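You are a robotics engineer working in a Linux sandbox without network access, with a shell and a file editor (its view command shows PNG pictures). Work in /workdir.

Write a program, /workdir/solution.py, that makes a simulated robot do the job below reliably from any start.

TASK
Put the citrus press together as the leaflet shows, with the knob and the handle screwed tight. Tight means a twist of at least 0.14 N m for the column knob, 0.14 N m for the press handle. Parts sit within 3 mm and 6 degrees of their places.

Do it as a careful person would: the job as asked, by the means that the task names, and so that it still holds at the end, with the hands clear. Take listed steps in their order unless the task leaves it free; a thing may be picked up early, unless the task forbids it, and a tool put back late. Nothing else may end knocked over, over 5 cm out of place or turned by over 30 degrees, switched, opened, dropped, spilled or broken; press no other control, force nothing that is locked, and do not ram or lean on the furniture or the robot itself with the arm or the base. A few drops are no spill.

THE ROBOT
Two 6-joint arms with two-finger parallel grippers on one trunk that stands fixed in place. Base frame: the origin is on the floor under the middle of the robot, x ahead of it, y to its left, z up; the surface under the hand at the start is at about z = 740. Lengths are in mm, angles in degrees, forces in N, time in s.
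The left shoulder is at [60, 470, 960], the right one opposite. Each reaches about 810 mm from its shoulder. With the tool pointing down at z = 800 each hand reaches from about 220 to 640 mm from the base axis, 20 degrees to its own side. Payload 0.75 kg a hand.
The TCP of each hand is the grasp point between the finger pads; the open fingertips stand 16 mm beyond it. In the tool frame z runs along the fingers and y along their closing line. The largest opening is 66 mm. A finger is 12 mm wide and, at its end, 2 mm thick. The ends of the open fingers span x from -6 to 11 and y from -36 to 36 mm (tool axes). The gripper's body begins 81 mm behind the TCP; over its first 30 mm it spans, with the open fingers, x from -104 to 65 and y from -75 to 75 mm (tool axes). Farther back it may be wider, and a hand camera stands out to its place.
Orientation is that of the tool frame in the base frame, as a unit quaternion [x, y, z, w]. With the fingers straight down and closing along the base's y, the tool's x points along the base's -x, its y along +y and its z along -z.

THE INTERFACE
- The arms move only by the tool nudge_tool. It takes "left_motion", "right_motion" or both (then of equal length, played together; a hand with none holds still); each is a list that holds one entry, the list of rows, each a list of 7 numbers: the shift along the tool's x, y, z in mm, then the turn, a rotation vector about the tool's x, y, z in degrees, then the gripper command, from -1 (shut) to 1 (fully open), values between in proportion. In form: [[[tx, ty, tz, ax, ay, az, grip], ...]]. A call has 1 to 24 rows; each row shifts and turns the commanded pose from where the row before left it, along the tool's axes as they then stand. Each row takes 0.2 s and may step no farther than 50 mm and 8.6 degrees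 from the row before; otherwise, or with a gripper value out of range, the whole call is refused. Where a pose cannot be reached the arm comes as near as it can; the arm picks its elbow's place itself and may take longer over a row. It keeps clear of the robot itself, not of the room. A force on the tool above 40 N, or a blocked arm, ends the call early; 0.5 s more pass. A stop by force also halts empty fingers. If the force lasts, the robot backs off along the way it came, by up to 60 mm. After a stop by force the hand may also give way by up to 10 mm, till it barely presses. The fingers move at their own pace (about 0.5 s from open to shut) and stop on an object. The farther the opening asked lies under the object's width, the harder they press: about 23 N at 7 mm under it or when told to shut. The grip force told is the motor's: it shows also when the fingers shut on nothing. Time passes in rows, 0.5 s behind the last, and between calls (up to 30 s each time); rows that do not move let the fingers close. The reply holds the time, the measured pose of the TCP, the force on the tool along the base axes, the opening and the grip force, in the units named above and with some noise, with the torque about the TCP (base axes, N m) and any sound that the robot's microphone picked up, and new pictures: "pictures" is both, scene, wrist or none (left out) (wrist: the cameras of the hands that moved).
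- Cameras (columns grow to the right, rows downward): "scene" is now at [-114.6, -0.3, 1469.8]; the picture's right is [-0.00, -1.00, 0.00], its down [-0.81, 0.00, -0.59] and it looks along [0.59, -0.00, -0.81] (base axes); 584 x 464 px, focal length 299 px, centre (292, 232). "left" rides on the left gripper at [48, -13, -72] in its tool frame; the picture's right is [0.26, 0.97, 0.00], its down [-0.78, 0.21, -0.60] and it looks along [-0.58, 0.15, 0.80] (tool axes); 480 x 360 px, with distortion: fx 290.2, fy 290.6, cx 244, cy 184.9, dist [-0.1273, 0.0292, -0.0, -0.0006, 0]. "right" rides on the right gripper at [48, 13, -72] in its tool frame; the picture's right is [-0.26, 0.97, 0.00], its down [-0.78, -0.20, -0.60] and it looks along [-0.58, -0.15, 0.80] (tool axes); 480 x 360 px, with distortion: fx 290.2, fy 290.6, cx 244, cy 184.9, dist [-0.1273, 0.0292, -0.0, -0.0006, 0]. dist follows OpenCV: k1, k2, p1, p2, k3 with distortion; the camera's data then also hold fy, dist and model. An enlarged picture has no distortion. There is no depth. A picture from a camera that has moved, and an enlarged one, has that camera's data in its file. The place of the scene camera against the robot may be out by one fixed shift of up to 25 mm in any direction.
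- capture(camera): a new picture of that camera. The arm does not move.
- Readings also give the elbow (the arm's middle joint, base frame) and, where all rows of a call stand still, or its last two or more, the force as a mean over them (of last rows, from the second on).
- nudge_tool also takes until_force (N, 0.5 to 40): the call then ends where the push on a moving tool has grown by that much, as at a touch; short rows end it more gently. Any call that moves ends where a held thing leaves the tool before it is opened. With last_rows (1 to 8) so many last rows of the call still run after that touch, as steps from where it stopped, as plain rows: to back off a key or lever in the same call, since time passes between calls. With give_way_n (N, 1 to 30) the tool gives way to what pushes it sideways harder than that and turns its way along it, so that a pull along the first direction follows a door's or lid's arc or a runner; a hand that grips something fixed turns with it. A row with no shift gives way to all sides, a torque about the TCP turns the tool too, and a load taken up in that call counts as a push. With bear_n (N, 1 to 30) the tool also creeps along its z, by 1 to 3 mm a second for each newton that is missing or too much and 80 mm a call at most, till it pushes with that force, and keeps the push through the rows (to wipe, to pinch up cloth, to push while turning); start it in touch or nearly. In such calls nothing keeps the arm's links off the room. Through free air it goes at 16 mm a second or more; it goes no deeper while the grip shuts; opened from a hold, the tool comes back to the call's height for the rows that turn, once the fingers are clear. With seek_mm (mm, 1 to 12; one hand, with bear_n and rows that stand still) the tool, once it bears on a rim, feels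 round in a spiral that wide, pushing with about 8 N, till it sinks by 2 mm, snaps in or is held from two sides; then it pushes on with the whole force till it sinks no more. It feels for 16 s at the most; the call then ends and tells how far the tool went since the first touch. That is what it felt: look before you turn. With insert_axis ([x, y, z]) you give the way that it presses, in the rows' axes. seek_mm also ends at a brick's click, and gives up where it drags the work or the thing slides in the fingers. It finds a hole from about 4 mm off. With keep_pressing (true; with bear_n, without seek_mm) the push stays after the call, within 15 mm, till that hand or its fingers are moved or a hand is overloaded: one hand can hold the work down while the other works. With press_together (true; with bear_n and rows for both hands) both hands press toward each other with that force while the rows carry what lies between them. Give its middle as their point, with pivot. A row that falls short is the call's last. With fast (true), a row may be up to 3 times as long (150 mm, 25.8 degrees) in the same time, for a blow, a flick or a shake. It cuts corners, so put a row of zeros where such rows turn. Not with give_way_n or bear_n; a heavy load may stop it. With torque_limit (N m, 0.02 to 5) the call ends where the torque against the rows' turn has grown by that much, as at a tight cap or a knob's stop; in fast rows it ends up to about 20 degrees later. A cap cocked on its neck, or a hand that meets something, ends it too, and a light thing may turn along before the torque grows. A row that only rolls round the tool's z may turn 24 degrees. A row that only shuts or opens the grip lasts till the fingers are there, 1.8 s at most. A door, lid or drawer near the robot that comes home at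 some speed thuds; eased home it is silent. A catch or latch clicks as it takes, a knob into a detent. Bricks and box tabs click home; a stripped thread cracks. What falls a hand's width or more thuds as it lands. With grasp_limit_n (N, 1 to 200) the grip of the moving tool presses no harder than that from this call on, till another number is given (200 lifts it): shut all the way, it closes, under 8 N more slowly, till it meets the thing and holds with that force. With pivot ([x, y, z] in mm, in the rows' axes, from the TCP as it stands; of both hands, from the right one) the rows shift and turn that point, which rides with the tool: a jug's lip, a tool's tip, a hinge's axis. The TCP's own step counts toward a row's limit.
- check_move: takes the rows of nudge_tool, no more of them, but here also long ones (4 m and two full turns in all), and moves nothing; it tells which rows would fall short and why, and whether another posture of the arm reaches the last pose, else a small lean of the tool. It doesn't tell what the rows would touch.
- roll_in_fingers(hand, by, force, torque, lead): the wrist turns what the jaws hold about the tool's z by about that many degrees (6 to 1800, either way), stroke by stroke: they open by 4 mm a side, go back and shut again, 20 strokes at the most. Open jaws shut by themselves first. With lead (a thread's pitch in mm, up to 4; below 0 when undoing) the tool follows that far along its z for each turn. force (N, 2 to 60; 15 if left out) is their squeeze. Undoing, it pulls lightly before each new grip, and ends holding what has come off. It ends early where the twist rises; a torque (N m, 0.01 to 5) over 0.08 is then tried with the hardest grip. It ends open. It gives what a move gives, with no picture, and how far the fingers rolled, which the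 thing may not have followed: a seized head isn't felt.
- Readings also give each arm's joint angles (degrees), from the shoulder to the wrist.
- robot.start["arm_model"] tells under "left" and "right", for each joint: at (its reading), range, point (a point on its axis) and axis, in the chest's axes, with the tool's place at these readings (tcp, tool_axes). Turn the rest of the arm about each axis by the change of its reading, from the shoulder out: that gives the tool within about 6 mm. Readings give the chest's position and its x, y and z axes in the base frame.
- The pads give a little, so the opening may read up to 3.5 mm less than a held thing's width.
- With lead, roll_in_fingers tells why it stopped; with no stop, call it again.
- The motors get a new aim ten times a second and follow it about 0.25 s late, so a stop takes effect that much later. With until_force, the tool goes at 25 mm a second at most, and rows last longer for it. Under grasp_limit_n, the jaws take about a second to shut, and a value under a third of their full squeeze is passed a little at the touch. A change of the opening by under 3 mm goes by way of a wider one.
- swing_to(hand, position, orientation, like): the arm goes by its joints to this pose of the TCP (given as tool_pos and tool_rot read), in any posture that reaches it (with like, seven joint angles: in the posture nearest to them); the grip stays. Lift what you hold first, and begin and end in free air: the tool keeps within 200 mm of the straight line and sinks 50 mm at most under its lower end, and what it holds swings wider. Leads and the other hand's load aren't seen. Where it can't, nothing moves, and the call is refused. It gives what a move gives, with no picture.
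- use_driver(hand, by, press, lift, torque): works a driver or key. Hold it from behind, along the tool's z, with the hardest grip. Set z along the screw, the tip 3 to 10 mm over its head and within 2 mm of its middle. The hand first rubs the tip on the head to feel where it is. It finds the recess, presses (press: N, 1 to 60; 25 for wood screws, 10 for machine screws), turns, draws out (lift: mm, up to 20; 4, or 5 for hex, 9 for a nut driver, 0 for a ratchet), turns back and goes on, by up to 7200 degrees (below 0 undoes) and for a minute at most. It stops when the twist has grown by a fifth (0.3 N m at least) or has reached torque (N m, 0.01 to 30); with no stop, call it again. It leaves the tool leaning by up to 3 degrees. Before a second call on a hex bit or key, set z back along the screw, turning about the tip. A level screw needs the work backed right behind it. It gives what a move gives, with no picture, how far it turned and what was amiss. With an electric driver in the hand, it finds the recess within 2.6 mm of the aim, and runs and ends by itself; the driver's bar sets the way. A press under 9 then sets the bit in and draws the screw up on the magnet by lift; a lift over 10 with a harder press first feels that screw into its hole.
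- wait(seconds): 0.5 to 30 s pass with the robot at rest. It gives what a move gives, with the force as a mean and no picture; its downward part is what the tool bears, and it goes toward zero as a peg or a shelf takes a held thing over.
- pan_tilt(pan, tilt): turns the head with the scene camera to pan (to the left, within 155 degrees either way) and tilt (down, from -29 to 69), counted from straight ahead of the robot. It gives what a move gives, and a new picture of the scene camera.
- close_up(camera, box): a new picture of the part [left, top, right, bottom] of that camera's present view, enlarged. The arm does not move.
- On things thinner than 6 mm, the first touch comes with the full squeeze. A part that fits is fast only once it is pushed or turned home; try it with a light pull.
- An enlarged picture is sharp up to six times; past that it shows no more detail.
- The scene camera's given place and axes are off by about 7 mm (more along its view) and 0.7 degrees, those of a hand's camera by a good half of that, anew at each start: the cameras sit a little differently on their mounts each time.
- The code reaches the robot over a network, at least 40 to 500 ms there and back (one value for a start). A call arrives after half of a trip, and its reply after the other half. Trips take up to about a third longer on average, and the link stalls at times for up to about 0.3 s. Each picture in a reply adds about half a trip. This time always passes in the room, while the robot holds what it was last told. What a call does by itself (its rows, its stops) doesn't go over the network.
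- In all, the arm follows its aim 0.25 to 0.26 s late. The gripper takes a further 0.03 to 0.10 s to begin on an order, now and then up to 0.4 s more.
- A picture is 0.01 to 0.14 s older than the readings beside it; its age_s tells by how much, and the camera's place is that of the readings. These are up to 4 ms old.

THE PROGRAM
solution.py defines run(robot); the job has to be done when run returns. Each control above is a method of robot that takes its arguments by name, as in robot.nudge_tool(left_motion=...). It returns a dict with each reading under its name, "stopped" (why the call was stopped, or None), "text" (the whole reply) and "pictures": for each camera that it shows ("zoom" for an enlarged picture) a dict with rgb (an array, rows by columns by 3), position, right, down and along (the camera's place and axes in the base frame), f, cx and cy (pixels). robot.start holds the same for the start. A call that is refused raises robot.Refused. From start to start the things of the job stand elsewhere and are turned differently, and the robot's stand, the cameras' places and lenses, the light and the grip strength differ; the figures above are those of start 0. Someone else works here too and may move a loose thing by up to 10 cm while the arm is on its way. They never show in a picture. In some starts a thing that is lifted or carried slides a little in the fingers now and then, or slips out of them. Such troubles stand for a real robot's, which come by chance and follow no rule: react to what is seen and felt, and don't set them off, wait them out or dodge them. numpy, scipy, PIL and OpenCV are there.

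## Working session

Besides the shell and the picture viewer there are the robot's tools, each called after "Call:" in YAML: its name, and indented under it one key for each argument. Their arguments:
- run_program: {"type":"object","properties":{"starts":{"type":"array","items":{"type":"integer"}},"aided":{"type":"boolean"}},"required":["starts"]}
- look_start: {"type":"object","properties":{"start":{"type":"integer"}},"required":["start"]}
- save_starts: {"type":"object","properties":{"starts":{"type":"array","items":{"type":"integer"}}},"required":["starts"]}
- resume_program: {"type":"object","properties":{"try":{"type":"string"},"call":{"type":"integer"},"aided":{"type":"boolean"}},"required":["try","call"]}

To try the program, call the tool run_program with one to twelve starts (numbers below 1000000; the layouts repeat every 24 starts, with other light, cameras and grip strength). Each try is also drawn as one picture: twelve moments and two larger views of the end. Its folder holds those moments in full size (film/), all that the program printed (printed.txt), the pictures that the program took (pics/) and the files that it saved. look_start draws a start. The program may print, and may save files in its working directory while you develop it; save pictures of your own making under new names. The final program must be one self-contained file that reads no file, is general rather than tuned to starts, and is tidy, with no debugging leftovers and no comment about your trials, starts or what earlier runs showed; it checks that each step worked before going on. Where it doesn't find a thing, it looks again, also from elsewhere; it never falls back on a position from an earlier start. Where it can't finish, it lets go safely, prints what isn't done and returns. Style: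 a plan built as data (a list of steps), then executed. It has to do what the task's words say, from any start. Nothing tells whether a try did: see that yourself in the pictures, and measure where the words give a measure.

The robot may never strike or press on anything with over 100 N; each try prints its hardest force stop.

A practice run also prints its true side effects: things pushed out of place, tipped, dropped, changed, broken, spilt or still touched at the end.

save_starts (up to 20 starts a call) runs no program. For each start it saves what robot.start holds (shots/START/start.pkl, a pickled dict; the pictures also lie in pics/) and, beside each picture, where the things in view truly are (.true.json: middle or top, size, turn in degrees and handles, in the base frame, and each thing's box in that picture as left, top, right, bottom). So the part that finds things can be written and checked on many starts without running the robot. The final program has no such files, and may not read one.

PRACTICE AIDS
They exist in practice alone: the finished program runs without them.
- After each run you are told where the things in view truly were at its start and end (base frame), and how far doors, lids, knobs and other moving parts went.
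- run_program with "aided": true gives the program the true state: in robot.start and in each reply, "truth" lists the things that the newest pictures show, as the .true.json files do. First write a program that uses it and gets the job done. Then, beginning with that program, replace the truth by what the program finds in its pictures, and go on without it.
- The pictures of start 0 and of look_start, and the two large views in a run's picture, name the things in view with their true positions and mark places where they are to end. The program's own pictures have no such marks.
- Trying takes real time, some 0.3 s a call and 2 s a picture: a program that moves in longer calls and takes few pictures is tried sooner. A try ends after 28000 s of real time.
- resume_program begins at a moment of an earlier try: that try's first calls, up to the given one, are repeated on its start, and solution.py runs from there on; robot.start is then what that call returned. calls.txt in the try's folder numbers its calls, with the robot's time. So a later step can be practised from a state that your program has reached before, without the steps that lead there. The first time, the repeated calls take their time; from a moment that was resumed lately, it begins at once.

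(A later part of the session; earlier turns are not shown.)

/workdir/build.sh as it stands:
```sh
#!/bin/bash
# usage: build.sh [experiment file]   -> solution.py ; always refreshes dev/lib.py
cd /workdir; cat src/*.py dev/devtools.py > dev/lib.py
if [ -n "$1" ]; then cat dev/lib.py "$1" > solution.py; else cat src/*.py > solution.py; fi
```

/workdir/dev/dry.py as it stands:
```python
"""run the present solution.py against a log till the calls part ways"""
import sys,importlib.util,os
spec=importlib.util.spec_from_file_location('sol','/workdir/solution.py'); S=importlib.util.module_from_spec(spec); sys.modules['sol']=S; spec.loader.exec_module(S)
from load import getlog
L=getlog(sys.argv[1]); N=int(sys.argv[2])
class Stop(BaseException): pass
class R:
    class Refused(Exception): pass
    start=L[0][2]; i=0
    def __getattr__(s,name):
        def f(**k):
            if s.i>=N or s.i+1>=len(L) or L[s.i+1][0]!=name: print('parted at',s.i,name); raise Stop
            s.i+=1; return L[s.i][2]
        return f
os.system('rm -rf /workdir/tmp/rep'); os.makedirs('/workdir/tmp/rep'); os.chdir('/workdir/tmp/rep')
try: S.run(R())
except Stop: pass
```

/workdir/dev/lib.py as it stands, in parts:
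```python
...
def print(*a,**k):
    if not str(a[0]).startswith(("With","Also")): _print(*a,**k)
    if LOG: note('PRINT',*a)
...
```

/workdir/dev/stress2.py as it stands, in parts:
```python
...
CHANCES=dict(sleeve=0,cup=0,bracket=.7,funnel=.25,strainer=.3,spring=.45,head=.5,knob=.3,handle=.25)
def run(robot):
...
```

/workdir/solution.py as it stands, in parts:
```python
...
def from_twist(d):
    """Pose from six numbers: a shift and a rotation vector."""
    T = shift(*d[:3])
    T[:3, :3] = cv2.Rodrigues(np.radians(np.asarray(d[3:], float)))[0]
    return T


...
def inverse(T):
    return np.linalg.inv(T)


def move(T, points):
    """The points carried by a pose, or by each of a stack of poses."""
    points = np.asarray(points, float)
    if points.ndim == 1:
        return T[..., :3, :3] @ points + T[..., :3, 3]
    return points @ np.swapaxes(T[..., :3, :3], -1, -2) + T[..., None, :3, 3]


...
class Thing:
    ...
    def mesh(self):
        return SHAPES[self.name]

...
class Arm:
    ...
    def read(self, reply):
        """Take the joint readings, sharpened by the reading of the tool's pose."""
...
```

Call:
run_program:
  starts: [100,102,106,108,109,111,112,115,116,117,118,122]
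  aided: false

```text
start 100: the program ran to its end; ended at 2449 s after 1304 calls; force stops 0; side effects: none; picture: runs/035_start100/film.png
truly, at the start (base frame, mm): press base middle [476.0, 68.0, 874.0], turned -173.0 degrees; juice cup middle [355.0, -111.0, 768.0], turned 84.0 degrees; spacer sleeve middle [354.0, 6.0, 785.0], turned -144.0 degrees; ring bracket middle [676.0, 276.0, 754.0], turned 121.0 degrees; juice funnel middle [390.0, -212.0, 770.0], turned 85.0 degrees; strainer cone middle [562.0, -106.0, 761.0], turned -3.0 degrees; coil spring middle [630.0, 126.0, 777.0], turned -80.0 degrees; press head middle [439.0, 393.0, 768.0], turned 73.0 degrees; column knob middle [391.0, -314.0, 754.0], turned 113.0 degrees; press handle middle [593.0, -194.0, 789.0], turned 151.0 degrees; drying ring middle [390.0, -212.0, 760.0], turned 85.0 degrees; peg board middle [548.0, -295.0, 751.0], turned -90.0 degrees
truly, at the end (base frame, mm): press base middle [476.0, 67.0, 874.0], turned -173.0 degrees; juice cup middle [472.0, 102.0, 784.0], turned 36.0 degrees; spacer sleeve middle [484.0, 7.0, 801.0], turned -83.0 degrees; ring bracket middle [476.0, 68.0, 859.0], turned -173.0 degrees; juice funnel middle [471.0, 102.0, 845.0], turned -158.0 degrees; strainer cone middle [471.0, 103.0, 878.0], turned 16.0 degrees; coil spring middle [484.0, 7.0, 912.0], turned -52.0 degrees; press head middle [476.0, 64.0, 977.0], turned -173.0 degrees; column knob middle [484.0, 7.0, 1011.0], turned -11.0 degrees; press handle middle [472.0, 93.0, 1042.0], turned 142.0 degrees; blue glass cloth middle [307.0, 814.0, 755.0]; yellow bitters bottle middle [323.0, -860.0, 807.0], turned 7.0 degrees
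With the cup: the cup is not where it was.
With the bracket: the hand has no room to put the bracket down.
With the bracket: the hand has no room to put the bracket down.
The press is put together.

start 102: the program ran to its end; ended at 3013 s after 1385 calls; force stops 0; side effects: none; picture: runs/035_start102/film.png
truly, at the start (base frame, mm): press base middle [501.0, -15.0, 874.0], turned -91.0 degrees; juice cup middle [323.0, -100.0, 768.0], turned 27.0 degrees; spacer sleeve middle [354.0, 46.0, 785.0], turned -73.0 degrees; ring bracket middle [599.0, 189.0, 754.0], turned 119.0 degrees; juice funnel middle [386.0, -217.0, 770.0], turned 78.0 degrees; strainer cone middle [546.0, -157.0, 761.0], turned 13.0 degrees; coil spring middle [532.0, 339.0, 777.0], turned -68.0 degrees; press head middle [398.0, 232.0, 768.0], turned 179.0 degrees; column knob middle [581.0, -352.0, 766.0], turned 18.0 degrees; press handle middle [490.0, -264.0, 789.0], turned 180.0 degrees; drying ring middle [386.0, -217.0, 760.0], turned 78.0 degrees; peg board middle [548.0, -295.0, 751.0], turned -90.0 degrees; leaflet middle [720.0, -225.0, 873.0], turned -90.0 degrees
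truly, at the end (base frame, mm): press base middle [504.0, -22.0, 874.0], turned -96.0 degrees; juice cup middle [471.0, -19.0, 784.0], turned -86.0 degrees; ring bracket middle [504.0, -22.0, 859.0], turned -96.0 degrees; juice funnel middle [470.0, -18.0, 844.0], turned -163.0 degrees; strainer cone middle [469.0, -19.0, 878.0], turned 37.0 degrees; coil spring middle [565.0, -28.0, 912.0], turned -116.0 degrees; press head middle [508.0, -22.0, 977.0], turned -96.0 degrees; column knob middle [564.0, -28.0, 1011.0], turned 13.0 degrees; press handle middle [479.0, -20.0, 1042.0], turned 173.0 degrees; blue glass cloth middle [308.0, 814.0, 755.0]; yellow bitters bottle middle [323.0, -860.0, 807.0], turned 6.0 degrees
The press is put together.

start 106: the program ran to its end; ended at 2790 s after 1342 calls; force stops 0; side effects: none; picture: runs/035_start106/film.png
truly, at the start (base frame, mm): press base middle [445.0, 111.0, 874.0], turned -88.0 degrees; juice cup middle [295.0, -331.0, 768.0], turned 107.0 degrees; spacer sleeve middle [292.0, 163.0, 785.0], turned -9.0 degrees; ring bracket middle [367.0, 293.0, 754.0], turned 53.0 degrees; juice funnel middle [311.0, -121.0, 770.0], turned 81.0 degrees; strainer cone middle [435.0, -88.0, 761.0], turned 100.0 degrees; coil spring middle [548.0, 338.0, 777.0], turned -140.0 degrees; press head middle [482.0, 525.0, 768.0], turned -118.0 degrees; column knob middle [381.0, -354.0, 754.0], turned 4.0 degrees; press handle middle [359.0, -290.0, 757.0], turned -61.0 degrees; drying ring middle [311.0, -121.0, 760.0], turned 81.0 degrees; peg board middle [426.0, -247.0, 751.0], turned -89.0 degrees; leaflet middle [606.0, -197.0, 873.0], turned -87.0 degrees
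truly, at the end (base frame, mm): press base middle [446.0, 112.0, 874.0], turned -88.0 degrees; juice cup middle [412.0, 111.0, 784.0], turned -29.0 degrees; ring bracket middle [445.0, 112.0, 859.0], turned -88.0 degrees; juice funnel middle [412.0, 111.0, 845.0], turned -167.0 degrees; strainer cone middle [411.0, 111.0, 878.0], turned 73.0 degrees; coil spring middle [507.0, 114.0, 912.0], turned -91.0 degrees; press head middle [449.0, 112.0, 976.0], turned -88.0 degrees; column knob middle [506.0, 114.0, 1011.0], turned -114.0 degrees; press handle middle [420.0, 111.0, 1042.0], turned 70.0 degrees; yellow bitters bottle middle [223.0, -810.0, 807.0], turned 6.0 degrees; green bitters bottle middle [313.0, -810.0, 807.0], turned -6.0 degrees
With the sleeve: the sleeve does not go on.
The press is put together.

start 108: the program ran to its end; ended at 2214 s after 1118 calls; force stops 0; side effects: none; picture: runs/035_start108/film.png
truly, at the start (base frame, mm): press base middle [440.0, 68.0, 874.0], turned -92.0 degrees; juice cup middle [321.0, -67.0, 768.0], turned -67.0 degrees; spacer sleeve middle [525.0, 322.0, 785.0], turned 72.0 degrees; ring bracket middle [414.0, 318.0, 754.0], turned -3.0 degrees; juice funnel middle [352.0, -310.0, 766.0], turned -2.0 degrees; strainer cone middle [493.0, -81.0, 761.0], turned 96.0 degrees; coil spring middle [562.0, 235.0, 777.0], turned -70.0 degrees; press head middle [542.0, 510.0, 768.0], turned -131.0 degrees; column knob middle [476.0, -341.0, 754.0], turned -165.0 degrees; press handle middle [402.0, -97.0, 789.0], turned 33.0 degrees; drying ring middle [353.0, -180.0, 760.0], turned 90.0 degrees; peg board middle [498.0, -245.0, 751.0], turned -90.0 degrees; leaflet middle [657.0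, -102.0, 873.0], turned -90.0 degrees
truly, at the end (base frame, mm): press base middle [440.0, 68.0, 874.0], turned -92.0 degrees; juice cup middle [406.0, 69.0, 784.0], turned -80.0 degrees; ring bracket middle [440.0, 68.0, 859.0], turned -92.0 degrees; juice funnel middle [406.0, 69.0, 844.0], turned -121.0 degrees; strainer cone middle [406.0, 70.0, 878.0], turned 34.0 degrees; coil spring middle [501.0, 66.0, 912.0], turned 4.0 degrees; press head middle [444.0, 68.0, 977.0], turned -92.0 degrees; column knob middle [501.0, 66.0, 1011.0], turned 144.0 degrees; press handle middle [415.0, 69.0, 1042.0], turned -31.0 degrees; yellow bitters bottle middle [273.0, -810.0, 807.0], turned 7.0 degrees; green bitters bottle middle [363.0, -810.0, 807.0], turned -6.0 degrees
With the head: the head is not where it was.
The press is put together.

start 109: the program ran to its end; ended at 2447 s after 1222 calls; force stops 0; side effects: none; picture: runs/035_start109/film.png
truly, at the start (base frame, mm): press base middle [431.0, 16.0, 874.0], turned -90.0 degrees; juice cup middle [458.0, 150.0, 768.0], turned 27.0 degrees; spacer sleeve middle [296.0, -104.0, 785.0], turned -179.0 degrees; ring bracket middle [593.0, 298.0, 754.0], turned 177.0 degrees; juice funnel middle [350.0, -378.0, 766.0], turned 90.0 degrees; strainer cone middle [488.0, -126.0, 761.0], turned 89.0 degrees; coil spring middle [593.0, 173.0, 777.0], turned 148.0 degrees; press head middle [395.0, 342.0, 768.0], turned 6.0 degrees; column knob middle [554.0, -214.0, 755.0], turned -87.0 degrees; press handle middle [472.0, -392.0, 789.0], turned 62.0 degrees; drying ring middle [353.0, -230.0, 760.0], turned 90.0 degrees; peg board middle [505.0, -272.0, 751.0], turned -86.0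 degrees; leaflet middle [677.0, -240.0, 873.0], turned -90.0 degrees
truly, at the end (base frame, mm): press base middle [431.0, 16.0, 874.0], turned -90.0 degrees; juice cup middle [395.0, 17.0, 784.0], turned 16.0 degrees; ring bracket middle [430.0, 16.0, 859.0], turned -90.0 degrees; juice funnel middle [396.0, 16.0, 845.0], turned 56.0 degrees; strainer cone middle [396.0, 17.0, 878.0], turned 166.0 degrees; coil spring middle [491.0, 16.0, 912.0], turned 142.0 degrees; press head middle [434.0, 16.0, 976.0], turned -90.0 degrees; column knob middle [491.0, 16.0, 1011.0], turned 27.0 degrees; press handle middle [405.0, 16.0, 1042.0], turned -146.0 degrees; yellow bitters bottle middle [273.0, -860.0, 807.0], turned 6.0 degrees; blue glass cloth middle [258.0, 814.0, 755.0]; green bitters bottle middle [363.0, -860.0, 807.0], turned -6.0 degrees
With the funnel: the funnel is not where it was.
The press is put together.

start 111: the program ran to its end; ended at 2339 s after 1205 calls; force stops 0; side effects: none; picture: runs/035_start111/film.png
truly, at the start (base frame, mm): press base middle [461.0, 78.0, 874.0], turned -90.0 degrees; juice cup middle [327.0, -68.0, 768.0], turned 101.0 degrees; spacer sleeve middle [491.0, 204.0, 785.0], turned 92.0 degrees; ring bracket middle [584.0, 283.0, 754.0], turned -174.0 degrees; juice funnel middle [370.0, -184.0, 770.0], turned 99.0 degrees; strainer cone middle [476.0, -60.0, 761.0], turned 91.0 degrees; coil spring middle [299.0, 91.0, 777.0], turned -74.0 degrees; press head middle [393.0, 499.0, 768.0], turned -170.0 degrees; column knob middle [405.0, -287.0, 754.0], turned -73.0 degrees; press handle middle [496.0, -227.0, 801.0], turned 176.0 degrees; blue glass cloth middle [258.0, 864.0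, 755.0]; drying ring middle [370.0, -184.0, 760.0], turned 99.0 degrees; red napkin middle [477.0, 869.0, 758.0]; peg board middle [485.0, -272.0, 751.0], turned -88.0 degrees; leaflet middle [663.0, -244.0, 873.0], turned -85.0 degrees
truly, at the end (base frame, mm): press base middle [461.0, 78.0, 874.0], turned -90.0 degrees; juice cup middle [427.0, 78.0, 784.0], turned 131.0 degrees; ring bracket middle [461.0, 78.0, 859.0], turned -90.0 degrees; juice funnel middle [427.0, 78.0, 844.0], turned -160.0 degrees; strainer cone middle [428.0, 78.0, 878.0], turned 115.0 degrees; coil spring middle [522.0, 78.0, 912.0], turned -60.0 degrees; press head middle [465.0, 78.0, 977.0], turned -90.0 degrees; column knob middle [522.0, 79.0, 1011.0], turned -71.0 degrees; press handle middle [436.0, 78.0, 1042.0], turned -167.0 degrees; yellow bitters bottle middle [273.0, -810.0, 807.0], turned 6.0 degrees; green bitters bottle middle [363.0, -810.0, 807.0], turned -6.0 degrees; red bitters bottle middle [273.0, -895.0, 807.0], turned -20.0 degrees
With the sleeve: the sleeve slid in the fingers.
The press is put together.

start 112: the program ran to its end; ended at 3235 s after 1534 calls; force stops 0; side effects: none; picture: runs/035_start112/film.png
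truly, at the start (base frame, mm): press base middle [550.0, 20.0, 874.0], turned -90.0 degrees; juice cup middle [488.0, -110.0, 768.0], turned -10.0 degrees; spacer sleeve middle [409.0, -100.0, 785.0], turned 5.0 degrees; ring bracket middle [520.0, 262.0, 754.0], turned -87.0 degrees; juice funnel middle [469.0, -358.0, 766.0], turned 23.0 degrees; strainer cone middle [601.0, -129.0, 761.0], turned 77.0 degrees; coil spring middle [403.0, 89.0, 777.0], turned -156.0 degrees; press head middle [490.0, 430.0, 768.0], turned -70.0 degrees; column knob middle [624.0, -330.0, 766.0], turned -47.0 degrees; press handle middle [634.0, -412.0, 789.0], turned -77.0 degrees; drying ring middle [453.0, -230.0, 760.0], turned 90.0 degrees
truly, at the end (base frame, mm): press base middle [552.0, 22.0, 874.0], turned -89.0 degrees; juice cup middle [518.0, 20.0, 784.0], turned -53.0 degrees; ring bracket middle [551.0, 22.0, 859.0], turned -89.0 degrees; juice funnel middle [517.0, 20.0, 844.0], turned -55.0 degrees; strainer cone middle [516.0, 20.0, 878.0], turned 63.0 degrees; coil spring middle [612.0, 23.0, 912.0], turned -158.0 degrees; press head middle [555.0, 22.0, 977.0], turned -89.0 degrees; column knob middle [612.0, 23.0, 1011.0], turned -19.0 degrees; press handle middle [526.0, 21.0, 1042.0], turned 4.0 degrees; blue glass cloth middle [357.0, 814.0, 755.0]; yellow bitters bottle middle [373.0, -860.0, 807.0], turned 7.0 degrees
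With the head: the left arm stopped: stopped in row 8 (left hand): the held thing left the tool; the commanded pose is now the measured one.
Also, the head is not in the hand.
The press is put together.

start 115: the program ran to its end; ended at 2176 s after 1103 calls; force stops 0; side effects: none; picture: runs/035_start115/film.png
truly, at the start (base frame, mm): press base middle [405.0, 48.0, 874.0], turned -78.0 degrees; juice cup middle [311.0, -107.0, 768.0], turned 169.0 degrees; spacer sleeve middle [559.0, 212.0, 785.0], turned -28.0 degrees; ring bracket middle [328.0, 277.0, 754.0], turned -85.0 degrees; juice funnel middle [315.0, -212.0, 770.0], turned 82.0 degrees; strainer cone middle [443.0, -141.0, 761.0], turned 99.0 degrees; coil spring middle [458.0, 255.0, 777.0], turned 176.0 degrees; press head middle [425.0, 465.0, 768.0], turned 91.0 degrees; column knob middle [452.0, -385.0, 754.0], turned -18.0 degrees; press handle middle [353.0, -358.0, 789.0], turned -120.0 degrees; drying ring middle [315.0, -212.0, 760.0], turned 82.0 degrees; peg board middle [448.0, -295.0, 751.0], turned -90.0 degrees; leaflet middle [627.0, -240.0, 873.0], turned -90.0 degrees
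truly, at the end (base frame, mm): press base middle [405.0, 48.0, 874.0], turned -79.0 degrees; juice cup middle [371.0, 41.0, 784.0], turned 38.0 degrees; ring bracket middle [405.0, 48.0, 859.0], turned -79.0 degrees; juice funnel middle [371.0, 41.0, 844.0], turned -44.0 degrees; strainer cone middle [371.0, 41.0, 878.0], turned 171.0 degrees; coil spring middle [465.0, 60.0, 912.0], turned -110.0 degrees; press head middle [408.0, 49.0, 977.0], turned -79.0 degrees; column knob middle [464.0, 60.0, 1011.0], turned -63.0 degrees; press handle middle [380.0, 43.0, 1042.0], turned 160.0 degrees; blue glass cloth middle [208.0, 814.0, 755.0]; yellow bitters bottle middle [223.0, -860.0, 807.0], turned 6.0 degrees; green bitters bottle middle [313.0, -860.0, 807.0], turned -6.0 degrees
The press is put together.

start 116: the program ran to its end; ended at 2224 s after 1172 calls; force stops 0; side effects: none; picture: runs/035_start116/film.png
truly, at the start (base frame, mm): press base middle [411.0, 34.0, 874.0], turned -95.0 degrees; juice cup middle [343.0, -335.0, 768.0], turned -74.0 degrees; spacer sleeve middle [577.0, 142.0, 785.0], turned 47.0 degrees; ring bracket middle [615.0, 368.0, 754.0], turned -163.0 degrees; juice funnel middle [356.0, -129.0, 766.0], turned -111.0 degrees; strainer cone middle [510.0, -148.0, 761.0], turned 92.0 degrees; coil spring middle [460.0, 224.0, 777.0], turned -154.0 degrees; press head middle [378.0, 461.0, 768.0], turned 162.0 degrees; column knob middle [470.0, -276.0, 766.0], turned 131.0 degrees; press handle middle [495.0, -392.0, 789.0], turned -41.0 degrees; drying ring middle [353.0, -230.0, 760.0], turned 90.0 degrees; peg board middle [502.0, -292.0, 751.0], turned -93.0 degrees; leaflet middle [676.0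, -257.0, 873.0], turned -90.0 degrees
truly, at the end (base frame, mm): press base middle [412.0, 36.0, 874.0], turned -94.0 degrees; juice cup middle [377.0, 38.0, 784.0], turned 118.0 degrees; ring bracket middle [412.0, 36.0, 859.0], turned -94.0 degrees; juice funnel middle [378.0, 37.0, 845.0], turned 5.0 degrees; strainer cone middle [377.0, 38.0, 878.0], turned 134.0 degrees; coil spring middle [472.0, 31.0, 912.0], turned -118.0 degrees; press head middle [415.0, 35.0, 976.0], turned -94.0 degrees; column knob middle [472.0, 32.0, 1011.0], turned -101.0 degrees; press handle middle [387.0, 37.0, 1042.0], turned 106.0 degrees; blue glass cloth middle [258.0, 814.0, 755.0]; yellow bitters bottle middle [273.0, -860.0, 807.0], turned 6.0 degrees; green bitters bottle middle [363.0, -860.0, 807.0], turned -6.0 degrees
The press is put together.

start 117: the program ran to its end; ended at 2548 s after 1236 calls; force stops 0; side effects: none; picture: runs/035_start117/film.png
truly, at the start (base frame, mm): press base middle [463.0, 70.0, 874.0], turned -89.0 degrees; juice cup middle [298.0, -20.0, 768.0], turned 176.0 degrees; spacer sleeve middle [403.0, -83.0, 785.0], turned -129.0 degrees; ring bracket middle [464.0, 236.0, 754.0], turned 74.0 degrees; juice funnel middle [378.0, -297.0, 766.0], turned 132.0 degrees; strainer cone middle [511.0, -73.0, 761.0], turned 120.0 degrees; coil spring middle [292.0, 67.0, 777.0], turned 20.0 degrees; press head middle [472.0, 428.0, 768.0], turned 9.0 degrees; column knob middle [531.0, -282.0, 766.0], turned 55.0 degrees; press handle middle [544.0, -360.0, 789.0], turned 25.0 degrees; drying ring middle [353.0, -180.0, 760.0], turned 90.0 degrees; peg board middle [510.0, -224.0, 751.0], turned -92.0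 degrees; leaflet middle [677.0, -190.0, 873.0], turned -90.0 degrees
truly, at the end (base frame, mm): press base middle [463.0, 71.0, 874.0], turned -88.0 degrees; juice cup middle [428.0, 70.0, 784.0], turned -149.0 degrees; ring bracket middle [463.0, 70.0, 859.0], turned -89.0 degrees; juice funnel middle [429.0, 69.0, 845.0], turned 10.0 degrees; strainer cone middle [429.0, 70.0, 878.0], turned -162.0 degrees; coil spring middle [524.0, 72.0, 912.0], turned 37.0 degrees; press head middle [467.0, 71.0, 976.0], turned -88.0 degrees; column knob middle [524.0, 72.0, 1011.0], turned 46.0 degrees; press handle middle [438.0, 70.0, 1042.0], turned 88.0 degrees; yellow bitters bottle middle [273.0, -810.0, 807.0], turned 7.0 degrees; green bitters bottle middle [363.0, -810.0, 807.0], turned -6.0 degrees
The press is put together.

start 118: the program ran to its end; ended at 2183 s after 1191 calls; force stops 0; side effects: none; picture: runs/035_start118/film.png
truly, at the start (base frame, mm): press base middle [483.0, 29.0, 874.0], turned -81.0 degrees; juice cup middle [455.0, 262.0, 768.0], turned 48.0 degrees; spacer sleeve middle [565.0, 167.0, 785.0], turned -150.0 degrees; ring bracket middle [694.0, 189.0, 754.0], turned 90.0 degrees; juice funnel middle [406.0, -134.0, 770.0], turned 100.0 degrees; strainer cone middle [397.0, -294.0, 761.0], turned -73.0 degrees; coil spring middle [427.0, 178.0, 777.0], turned -12.0 degrees; press head middle [558.0, 399.0, 768.0], turned -108.0 degrees; column knob middle [579.0, -147.0, 766.0], turned 98.0 degrees; press handle middle [584.0, -236.0, 789.0], turned -177.0 degrees; drying ring middle [406.0, -134.0, 760.0], turned 100.0 degrees; peg board middle [546.0, -160.0, 751.0], turned -102.0 degrees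; leaflet middle [727.0, -190.0, 873.0], turned -90.0 degrees
truly, at the end (base frame, mm): press base middle [483.0, 29.0, 874.0], turned -81.0 degrees; juice cup middle [451.0, 23.0, 784.0], turned 157.0 degrees; ring bracket middle [483.0, 29.0, 859.0], turned -81.0 degrees; juice funnel middle [450.0, 24.0, 844.0], turned -166.0 degrees; strainer cone middle [448.0, 24.0, 878.0], turned -151.0 degrees; coil spring middle [543.0, 38.0, 912.0], turned 47.0 degrees; press head middle [487.0, 29.0, 977.0], turned -81.0 degrees; column knob middle [543.0, 38.0, 1011.0], turned 155.0 degrees; press handle middle [458.0, 24.0, 1042.0], turned -173.0 degrees; yellow bitters bottle middle [323.0, -810.0, 807.0], turned 6.0 degrees; green bitters bottle middle [413.0, -810.0, 807.0], turned -6.0 degrees
The press is put together.

start 122: the program ran to its end; ended at 2188 s after 1183 calls; force stops 0; side effects: none; picture: runs/035_start122/film.png
truly, at the start (base frame, mm): press base middle [454.0, -52.0, 874.0], turned -90.0 degrees; juice cup middle [294.0, -82.0, 768.0], turned -175.0 degrees; spacer sleeve middle [295.0, 13.0, 785.0], turned -152.0 degrees; ring bracket middle [428.0, 127.0, 754.0], turned -103.0 degrees; juice funnel middle [341.0, -409.0, 766.0], turned -150.0 degrees; strainer cone middle [517.0, -189.0, 761.0], turned 90.0 degrees; coil spring middle [571.0, 238.0, 777.0], turned -70.0 degrees; press head middle [502.0, 416.0, 768.0], turned -93.0 degrees; column knob middle [486.0, -286.0, 766.0], turned -160.0 degrees; press handle middle [491.0, -448.0, 789.0], turned -82.0 degrees; drying ring middle [353.0, -280.0, 760.0], turned 90.0 degrees; peg board middle [482.0, -348.0, 751.0], turned -92.0 degrees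; leaflet middle [674.0, -312.0, 873.0], turned -91.0 degrees
truly, at the end (base frame, mm): press base middle [455.0, -54.0, 874.0], turned -92.0 degrees; juice cup middle [420.0, -54.0, 784.0], turned -174.0 degrees; ring bracket middle [455.0, -54.0, 859.0], turned -92.0 degrees; juice funnel middle [421.0, -53.0, 844.0], turned 105.0 degrees; strainer cone middle [421.0, -53.0, 878.0], turned 177.0 degrees; coil spring middle [516.0, -57.0, 912.0], turned -114.0 degrees; press head middle [459.0, -55.0, 977.0], turned -92.0 degrees; column knob middle [516.0, -57.0, 1011.0], turned 120.0 degrees; press handle middle [430.0, -54.0, 1042.0], turned -159.0 degrees; blue glass cloth middle [258.0, 764.0, 755.0]; drying ring middle [353.0, -280.0, 760.0], turned 90.0 degrees
The press is put together.
```

```bash
cd /workdir; cp solution.py tmp/bak/solution_035.py; cp -r src tmp/bak/src_035; ls runs/035_start102 runs/035_start102/film | head -40; ls runs/035_start102/pics | wc -l; cat dev/ends.py; cat runs/035_start102/printed.txt; head -5 runs/035_start102/calls.txt | cut -c1-250; du -sh runs/035_start102
```

```text
runs/035_start102:
calls.txt
film
film.png
pics
printed.txt
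solution.py

runs/035_start102/film:
00_0s.png
01_76s.png
02_129s.png
03_272s.png
04_526s.png
05_808s.png
06_998s.png
07_1369s.png
08_1882s.png
09_2439s.png
10_2705s.png
11_3013s.png
596
import sys,glob,pickle; sys.path.insert(0,'dev')
import numpy as np
np.set_printoptions(precision=1,suppress=True,linewidth=200)
def truths(d):
    h=open(d+'/log.stream','rb'); t={}
    while h.peek(1):
        n,k,r=pickle.load(h)
        for x in r.get('truth',[]): t[x['name']]=x
    return t
for run in sys.argv[1:]:
  for d in sorted(glob.glob(f'runs/{run}_*')):
    if 'put together' not in open(d+'/printed.txt').read(): continue
    t=truths(d); b=t['press base']; a=np.radians(b['yaw']-90); R=np.array([[np.cos(a),np.sin(a)],[-np.sin(a),np.cos(a)]])
    out=[]
    for k,x in (('spacer sleeve',0),('juice cup',95),('juice funnel',95),('strainer cone',95),('coil spring',0),('column knob',0),('press handle',85)):
        p=R@(np.array(t[k]['centre'][:2])-b['centre'][:2])+[60.3-x,0]; out.append(f"{k.split()[1][:3]} {p[0]:4.1f} {p[1]:4.1f} {t[k]['centre'][2]:.0f} t{t[k]['tilt']}")
    print(d[5:].ljust(12),' | '.join(out))
The press is put together.
1 2.2 s swing_to
2 4.5 s swing_to
3 5.9 s pan_tilt
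4 7.3 s wait
5 7.7 s capture
80M	runs/035_start102
```

View /workdir/runs/035_start102/film.png

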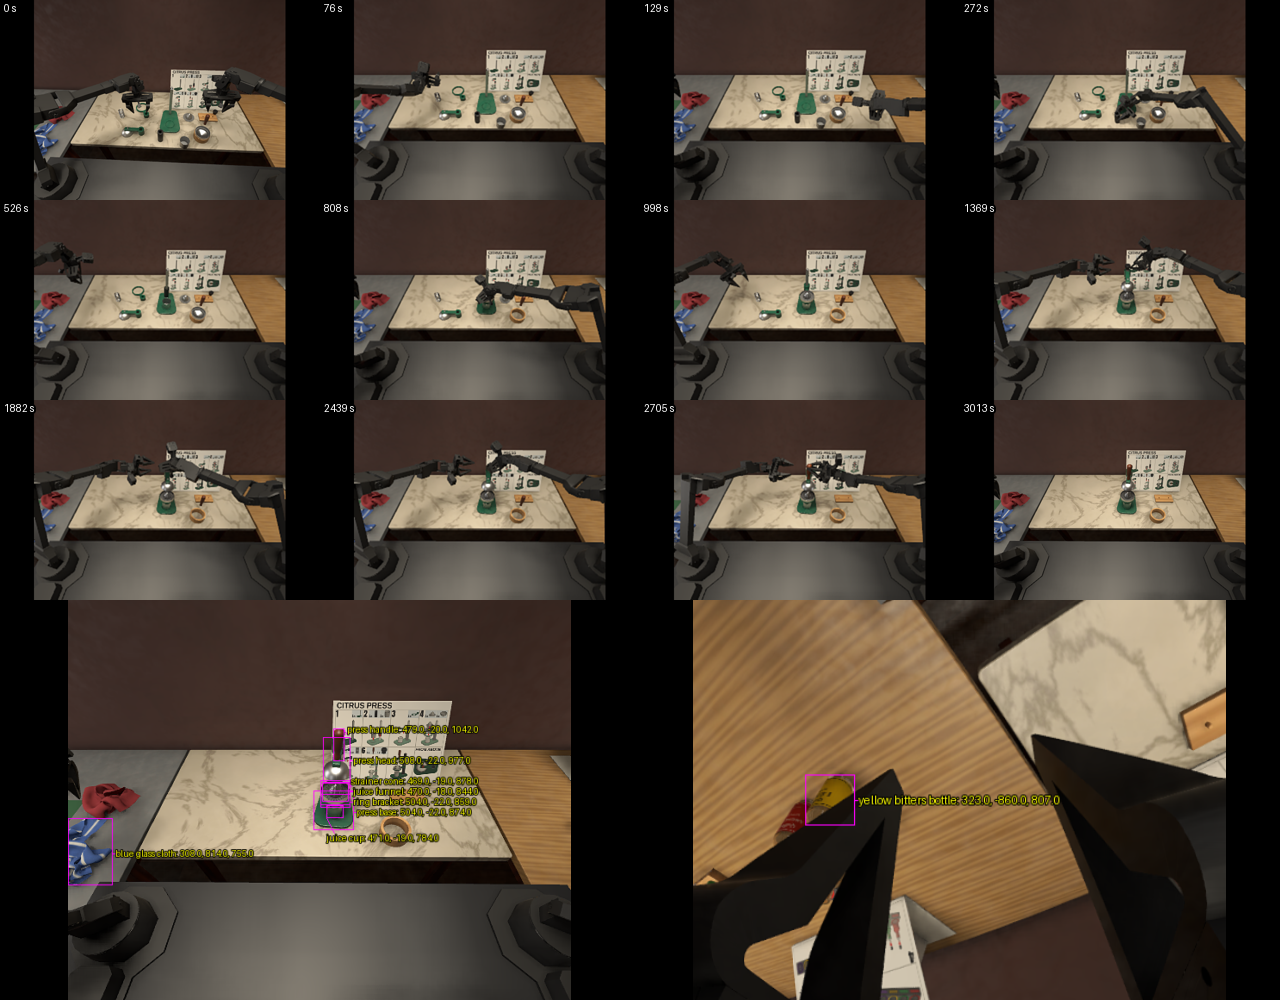

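```bash
cd /workdir; cat > dev/endpos.py <<'E'
import numpy as np,sys
# start: base x y yaw | cup | bracket | funnel | strainer | spring | head | knob | handle   (x y z)
Z=[784,859,844.5,878,912,976.5,1011,1042]; X=[34.5,0.3,34.5,34.5,-60.5,-3.7,-60.5,25]; N='cup bra fun str spr hea kno han'.split()
for line in open(sys.argv[1]):
    v=np.array(line.split(),float); a=np.radians(v[3]-90); u=np.array([np.cos(a),np.sin(a)]); P=v[4:].reshape(-1,3)
    d=[np.linalg.norm([*(p[:2]-v[1:3]-x*u),p[2]-z]) for p,x,z in zip(P,X,Z)]
    print(int(v[0]),*[f'{n} {e:.1f}' for n,e in zip(N,d)],'max %.1f'%max(d))
E
cat > tmp/e035.txt <<'E'
100 476 67 -173 472 102 784 476 68 859 471 102 845 471 103 878 484 7 912 476 64 977 484 7 1011 472 93 1042
102 504 -22 -96 471 -19 784 504 -22 859 470 -18 844 469 -19 878 565 -28 912 508 -22 977 564 -28 1011 479 -20 1042
106 446 112 -88 412 111 784 445 112 859 412 111 845 411 111 878 507 114 912 449 112 976 506 114 1011 420 111 1042
108 440 68 -92 406 69 784 440 68 859 406 69 844 406 70 878 501 66 912 444 68 977 501 66 1011 415 69 1042
109 431 16 -90 395 17 784 430 16 859 396 16 845 396 17 878 491 16 912 434 16 976 491 16 1011 405 16 1042
111 461 78 -90 427 78 784 461 78 859 427 78 844 428 78 878 522 78 912 465 78 977 522 79 1011 436 78 1042
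112 552 22 -89 518 20 784 551 22 859 517 20 844 516 20 878 612 23 912 555 22 977 612 23 1011 526 21 1042
115 405 48 -79 371 41 784 405 48 859 371 41 844 371 41 878 465 60 912 408 49 977 464 60 1011 380 43 1042
116 412 36 -94 377 38 784 412 36 859 378 37 845 377 38 878 472 31 912 415 35 976 472 32 1011 387 37 1042
117 463 71 -88 428 70 784 463 70 859 429 69 845 429 70 878 524 72 912 467 71 976 524 72 1011 438 70 1042
118 483 29 -81 451 23 784 483 29 859 450 24 844 448 24 878 543 38 912 487 29 977 543 38 1011 458 24 1042
122 455 -54 -92 420 -54 784 455 -54 859 421 -53 844 421 -53 878 516 -57 912 459 -55 977 516 -57 1011 430 -54 1042
E
python3 dev/endpos.py tmp/e035.txt; cat > tmp/t.py <<'E'
import sys
for s in (102,112,108):
    L=[l.split() for l in open(f'/workdir/runs/035_start{s}/calls.txt')]; out=[]; n=0
    for l in L:
        if float(l[1])<1000: continue
        if l[3]=='nudge_tool': n+=1
        elif l[3]=='wait': out.append(f'{n}n@{l[0]}:{float(l[1]):.0f}'); n=0
    print(s,*out)
E
python3 tmp/t.py; ls runs/035_start102/pics | tail -12
```

```text
100 cup 0.8 bra 0.7 fun 1.2 str 1.9 spr 0.6 hea 1.0 kno 0.6 han 1.5 max 1.9
102 cup 1.4 bra 0.3 fun 0.7 str 0.9 spr 0.9 hea 0.7 kno 0.4 han 0.6 max 1.4
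106 cup 0.5 bra 0.7 fun 0.7 str 0.6 spr 0.5 hea 0.9 kno 0.5 han 1.0 max 1.0
108 cup 0.5 bra 0.3 fun 0.7 str 0.9 spr 0.5 hea 0.6 kno 0.5 han 0.1 max 0.9
109 cup 1.8 bra 0.7 fun 0.7 str 1.1 spr 0.5 hea 0.9 kno 0.5 han 1.0 max 1.8
111 cup 0.5 bra 0.3 fun 0.7 str 1.5 spr 0.5 hea 0.6 kno 1.1 han 0.0 max 1.5
112 cup 1.5 bra 0.7 fun 1.6 str 2.1 spr 0.5 hea 0.9 kno 0.5 han 1.2 max 2.1
115 cup 0.4 bra 0.3 fun 0.7 str 0.4 spr 0.8 hea 0.9 kno 0.6 han 0.5 max 0.9
116 cup 0.7 bra 0.3 fun 1.5 str 0.7 spr 0.9 hea 1.1 kno 0.4 han 0.7 max 1.5
117 cup 0.6 bra 1.0 fun 1.1 str 0.5 spr 1.2 hea 0.6 kno 1.2 han 0.1 max 1.2
118 cup 2.2 bra 0.3 fun 1.3 str 1.0 spr 0.5 hea 0.8 kno 0.5 han 1.1 max 2.2
122 cup 1.3 bra 0.3 fun 0.7 str 0.5 spr 1.0 hea 1.0 kno 1.0 han 0.9 max 1.3
102 1n@529:1001 4n@538:1023 7n@548:1040 2n@555:1055 2n@561:1065 1n@566:1070 2n@572:1077 6n@582:1093 3n@590:1110 2n@598:1121 4n@606:1141 7n@616:1157 3n@623:1176 2n@629:1187 1n@634:1192 2n@640:1199 4n@648:1210 3n@656:1228 2n@664:1238 4n@673:1255 8n@684:1274 2n@691:1287 4n@700:1303 1n@705:1308 2n@711:1314 3n@718:1322 6n@731:1352 4n@740:1368 38n@782:1493 36n@822:1610 42n@868:1740 41n@913:1868 38n@955:1990 40n@999:2116 43n@1046:2246 44n@1094:2379 13n@1111:2409 17n@1132:2447 7n@1146:2473 2n@1154:2484 4n@1163:2503 7n@1173:2520 2n@1180:2532 2n@1186:2541 1n@1191:2546 2n@1197:2553 3n@1204:2561 6n@1217:2590 2n@1223:2600 19n@1246:2667 19n@1269:2733 21n@1294:2804 17n@1315:2866 18n@1337:2929 15n@1356:2962 13n@1373:2991
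112 3n@593:1010 6n@603:1025 5n@614:1042 2n@622:1052 4n@630:1067 7n@640:1083 1n@645:1092 4n@654:1109 1n@659:1114 2n@665:1121 4n@673:1131 5n@684:1154 2n@692:1164 4n@701:1182 9n@713:1202 2n@720:1216 2n@726:1225 1n@731:1230 2n@737:1237 3n@744:1244 6n@756:1270 4n@765:1286 54n@823:1449 59n@886:1620 57n@947:1787 60n@1011:1956 54n@1069:2117 65n@1138:2295 52n@1194:2450 52n@1250:2605 13n@1267:2634 13n@1284:2664 8n@1299:2691 2n@1307:2701 4n@1316:2719 7n@1326:2735 2n@1333:2750 3n@1340:2762 1n@1345:2766 2n@1351:2773 3n@1358:2781 7n@1372:2812 2n@1378:2821 18n@1400:2889 16n@1420:2952 17n@1441:3017 22n@1467:3090 17n@1488:3153 13n@1505:3182 13n@1522:3211
108 2n@590:1009 1n@595:1013 2n@601:1020 4n@609:1029 2n@616:1043 2n@624:1051 3n@631:1064 6n@640:1077 1n@645:1088 2n@651:1097 1n@656:1101 2n@662:1108 3n@669:1114 6n@681:1139 2n@687:1148 26n@717:1224 16n@737:1288 22n@763:1364 17n@784:1430 17n@805:1497 16n@825:1560 18n@847:1628 13n@864:1655 16n@884:1688 6n@896:1708 3n@905:1720 5n@914:1739 6n@923:1752 1n@928:1762 2n@934:1770 1n@939:1774 2n@945:1780 3n@952:1787 6n@964:1811 3n@971:1822 17n@992:1887 16n@1012:1949 16n@1032:2011 16n@1052:2075 17n@1073:2139 13n@1090:2167 13n@1107:2194
933_zoom.json
933_zoom.png
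934_zoom.json
934_zoom.png
935_zoom.json
935_zoom.png
979_zoom.json
979_zoom.png
980_zoom.json
980_zoom.png
981_zoom.json
981_zoom.png
```

```bash
cd /workdir; cat dev/stress2.py; cat dev/slips.py; grep -h -B3 "held thing left\|not in the hand" runs/0{25,26,27,28,31}_*/notes.txt 2>/dev/null | grep "held thing" | grep -v PRINT | cut -c1-120 | head -30
```

```text
class Drop(Rec):
    """opens the fingers for a moment as a carried part comes near the press"""
    def __init__(s,robot):
        super().__init__(robot); s.rng=np.random.default_rng(int(abs(robot.start['left_tool_pos'][0])*1000)+SEED); s.fate={}; s.fitter=None
    def __getattr__(s,name):
        f=super().__getattr__(name)
        if name!='nudge_tool': return f
        def g(**k):
            if time.time()-T0>4200: raise RuntimeError('time is up')
            side='left' if 'left_motion' in k else 'right'; rows=k[side+'_motion'][0]; b=s.fitter; thing=b and b.held(side)
            if not thing or rows[0][6]>-1: return f(**k)
            stack=[x.name for x in traceback.extract_stack()]
            if thing.name not in s.fate: s.fate[thing.name]=s.rng.uniform(45,110) if s.rng.random()<CHANCES[thing.name] else None
            R=s.fate[thing.name]
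            if R is None or 'mount' not in stack: return f(**k)
            T=b.arms[side].pose; axis=move(b.things['base'].pose,[SPAN,0,0]); n=None
            for i,row in enumerate(rows):
                T=T@from_twist(row[:6]); p=move(T@thing.pose,thing.mesh.middle)
                if np.hypot(*(p-axis)[:2])<R: n=i+1; break
            if n is None: return f(**k)
            s.fate[thing.name]=None
            r=f(**{side+'_motion':[rows[:n]]}); gap=r[side+'_finger_gap']
            f(**{side+'_motion':[[[0]*6+[min(1,2*(gap+9)/66-1)]]*3]}); r=dict(f(**{side+'_motion':[[[0]*6+[-1]]]}))
            note('INJECT',thing.name,stack[-5:-1],n,len(rows),move(inverse(b.things['base'].pose),p),r[side+'_finger_gap']); r['stopped']='injected drop'; return r
        return g
SEED=0
CHANCES=dict(sleeve=0,cup=0,bracket=.7,funnel=.25,strainer=.3,spring=.45,head=.5,knob=.3,handle=.25)
def run(robot):
    rec=Drop(robot); START.append(robot.start); fitter=rec.fitter=Fitter(Rig(rec)); Fitter.screw=lambda self,step: None
    try:
        fitter.get_ready(); note_state(fitter,'start')
        for step in PLAN:
            if step.part=='handle': fitter.mounted['knob']=fitter.mounted['knob']@shift(z=7)
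            if not fitter.do(step): break
        fitter.stand_down()
    except RuntimeError as e: print('Giving up:',e); note_state(fitter,'failed')
    except Exception: note(traceback.format_exc()); print(traceback.format_exc()[-200:])
    print('Not done:',[step.part for step in PLAN if step.part not in fitter.done])
    note(f'END cpu {time.process_time():.0f} real {time.time()-T0:.0f}')
import sys,glob,pickle,re,numpy as np
def stream(p):
    f=open(p,'rb')
    while True:
        try: yield pickle.load(f)
        except Exception: return
for d in sorted(sum([glob.glob(f'runs/{r}_start*') for r in sys.argv[1:]],[])):
    try: notes=open(d+'/notes.txt').read()
    except: continue
    if 'left the tool' not in notes: continue
    grip={}; prev=None
    for i,(n,k,r) in enumerate(stream(d+'/log.stream')):
        if n=='nudge_tool':
            s='left' if 'left_motion' in k else 'right'; rows=k[s+'_motion'][0]
            if len(rows)==1 and rows[0][6]==-1 and k.get('grasp_limit_n') and (s not in grip): grip[s]=(i,r['t'],np.array(r[s+'_tool_pos']))
            if rows[0][6]>-1: grip.pop(s,None)
        st=r.get('stopped') or ''
        if 'left the tool' in st:
            s='left' if 'left hand' in st else 'right'
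            g=grip.get(s,(0,0,np.zeros(3))); p=np.array(r[s+'_tool_pos'])
            part=re.search(rf'^{i} \d+s PRINT With the (\w+)',notes,re.M)
            print(d[5:],i,part and part[1],n,'calls since grip',i-g[0],f"t {r['t']-g[1]:.0f}",'at',p.round(),'moved',(p-g[2]).round(),st[:18],r.get('sound'))
559 1037s !! nudge_tool stopped in row 14 (left hand): the held thing left the tool; the commanded pose is now the measu
128 283s !! nudge_tool stopped in row 8 (left hand): the held thing left the tool; the commanded pose is now the measure
356 674s !! nudge_tool stopped in row 14 (left hand): the held thing left the tool; the commanded pose is now the measur
782 1414s !! nudge_tool stopped in row 9 (right hand): the held thing left the tool; the commanded pose is now the measu
278 533s !! swing_to stopped (left hand): the held thing left the tool; the commanded pose is now the measured one None
442 980s !! nudge_tool stopped in row 1 (right hand): the held thing left the tool; the commanded pose is now the measur
```

```bash
cd /workdir; python3 - <<'E'
s=open('dev/stress2.py').read()
a=s.index("            if not thing or rows[0][6]>-1"); z=s.index("            r=f(**{side+'_motion':[rows[:n]]})")
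s=s[:a]+'''            if not thing or rows[0][6]>-1: s.run.pop(side,None); return f(**k)
            stack=[x.name for x in traceback.extract_stack()]
            if side not in s.run:
                s.run[side]=s.rng.uniform(40,480) if s.rng.random()<(.15 if thing.name in s.fate else CHANCES[thing.name]) else 1e9; s.fate[thing.name]=1
            if 'travel' not in stack and 'lift' not in stack: return f(**k)
            T=b.arms[side].pose; n=None
            for i,row in enumerate(rows):
                T=T@from_twist(row[:6]); p=move(T@thing.pose,thing.mesh.middle); s.run[side]-=np.linalg.norm(row[:3])
                if s.run[side]<0: n=i+1; break
            if n is None: return f(**k)
            s.run[side]=1e9
'''+s[z:]
s=s.replace("s.fitter=None","s.fitter=None; s.run={}").replace("move(inverse(b.things['base'].pose),p),","move(inverse(b.things['base'].pose),p),p,")
s=s.replace("CHANCES=dict(sleeve=0,cup=0,bracket=.7,funnel=.25,strainer=.3,spring=.45,head=.5,knob=.3,handle=.25)","CHANCES=dict(sleeve=.25,cup=.25,bracket=.65,funnel=.25,strainer=.25,spring=.25,head=.65,knob=.3,handle=.25)").replace("4200","5000")
s=s.replace("opens the fingers for a moment as a carried part comes near the press","opens the fingers for a moment somewhere on a carry")
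open('dev/stress3.py','w').write(s)
E
./build.sh dev/stress3.py; python3 -m py_compile solution.py; cd dev; python3 dry.py 032_start70 40
```

```text
parted at 40 wait
```

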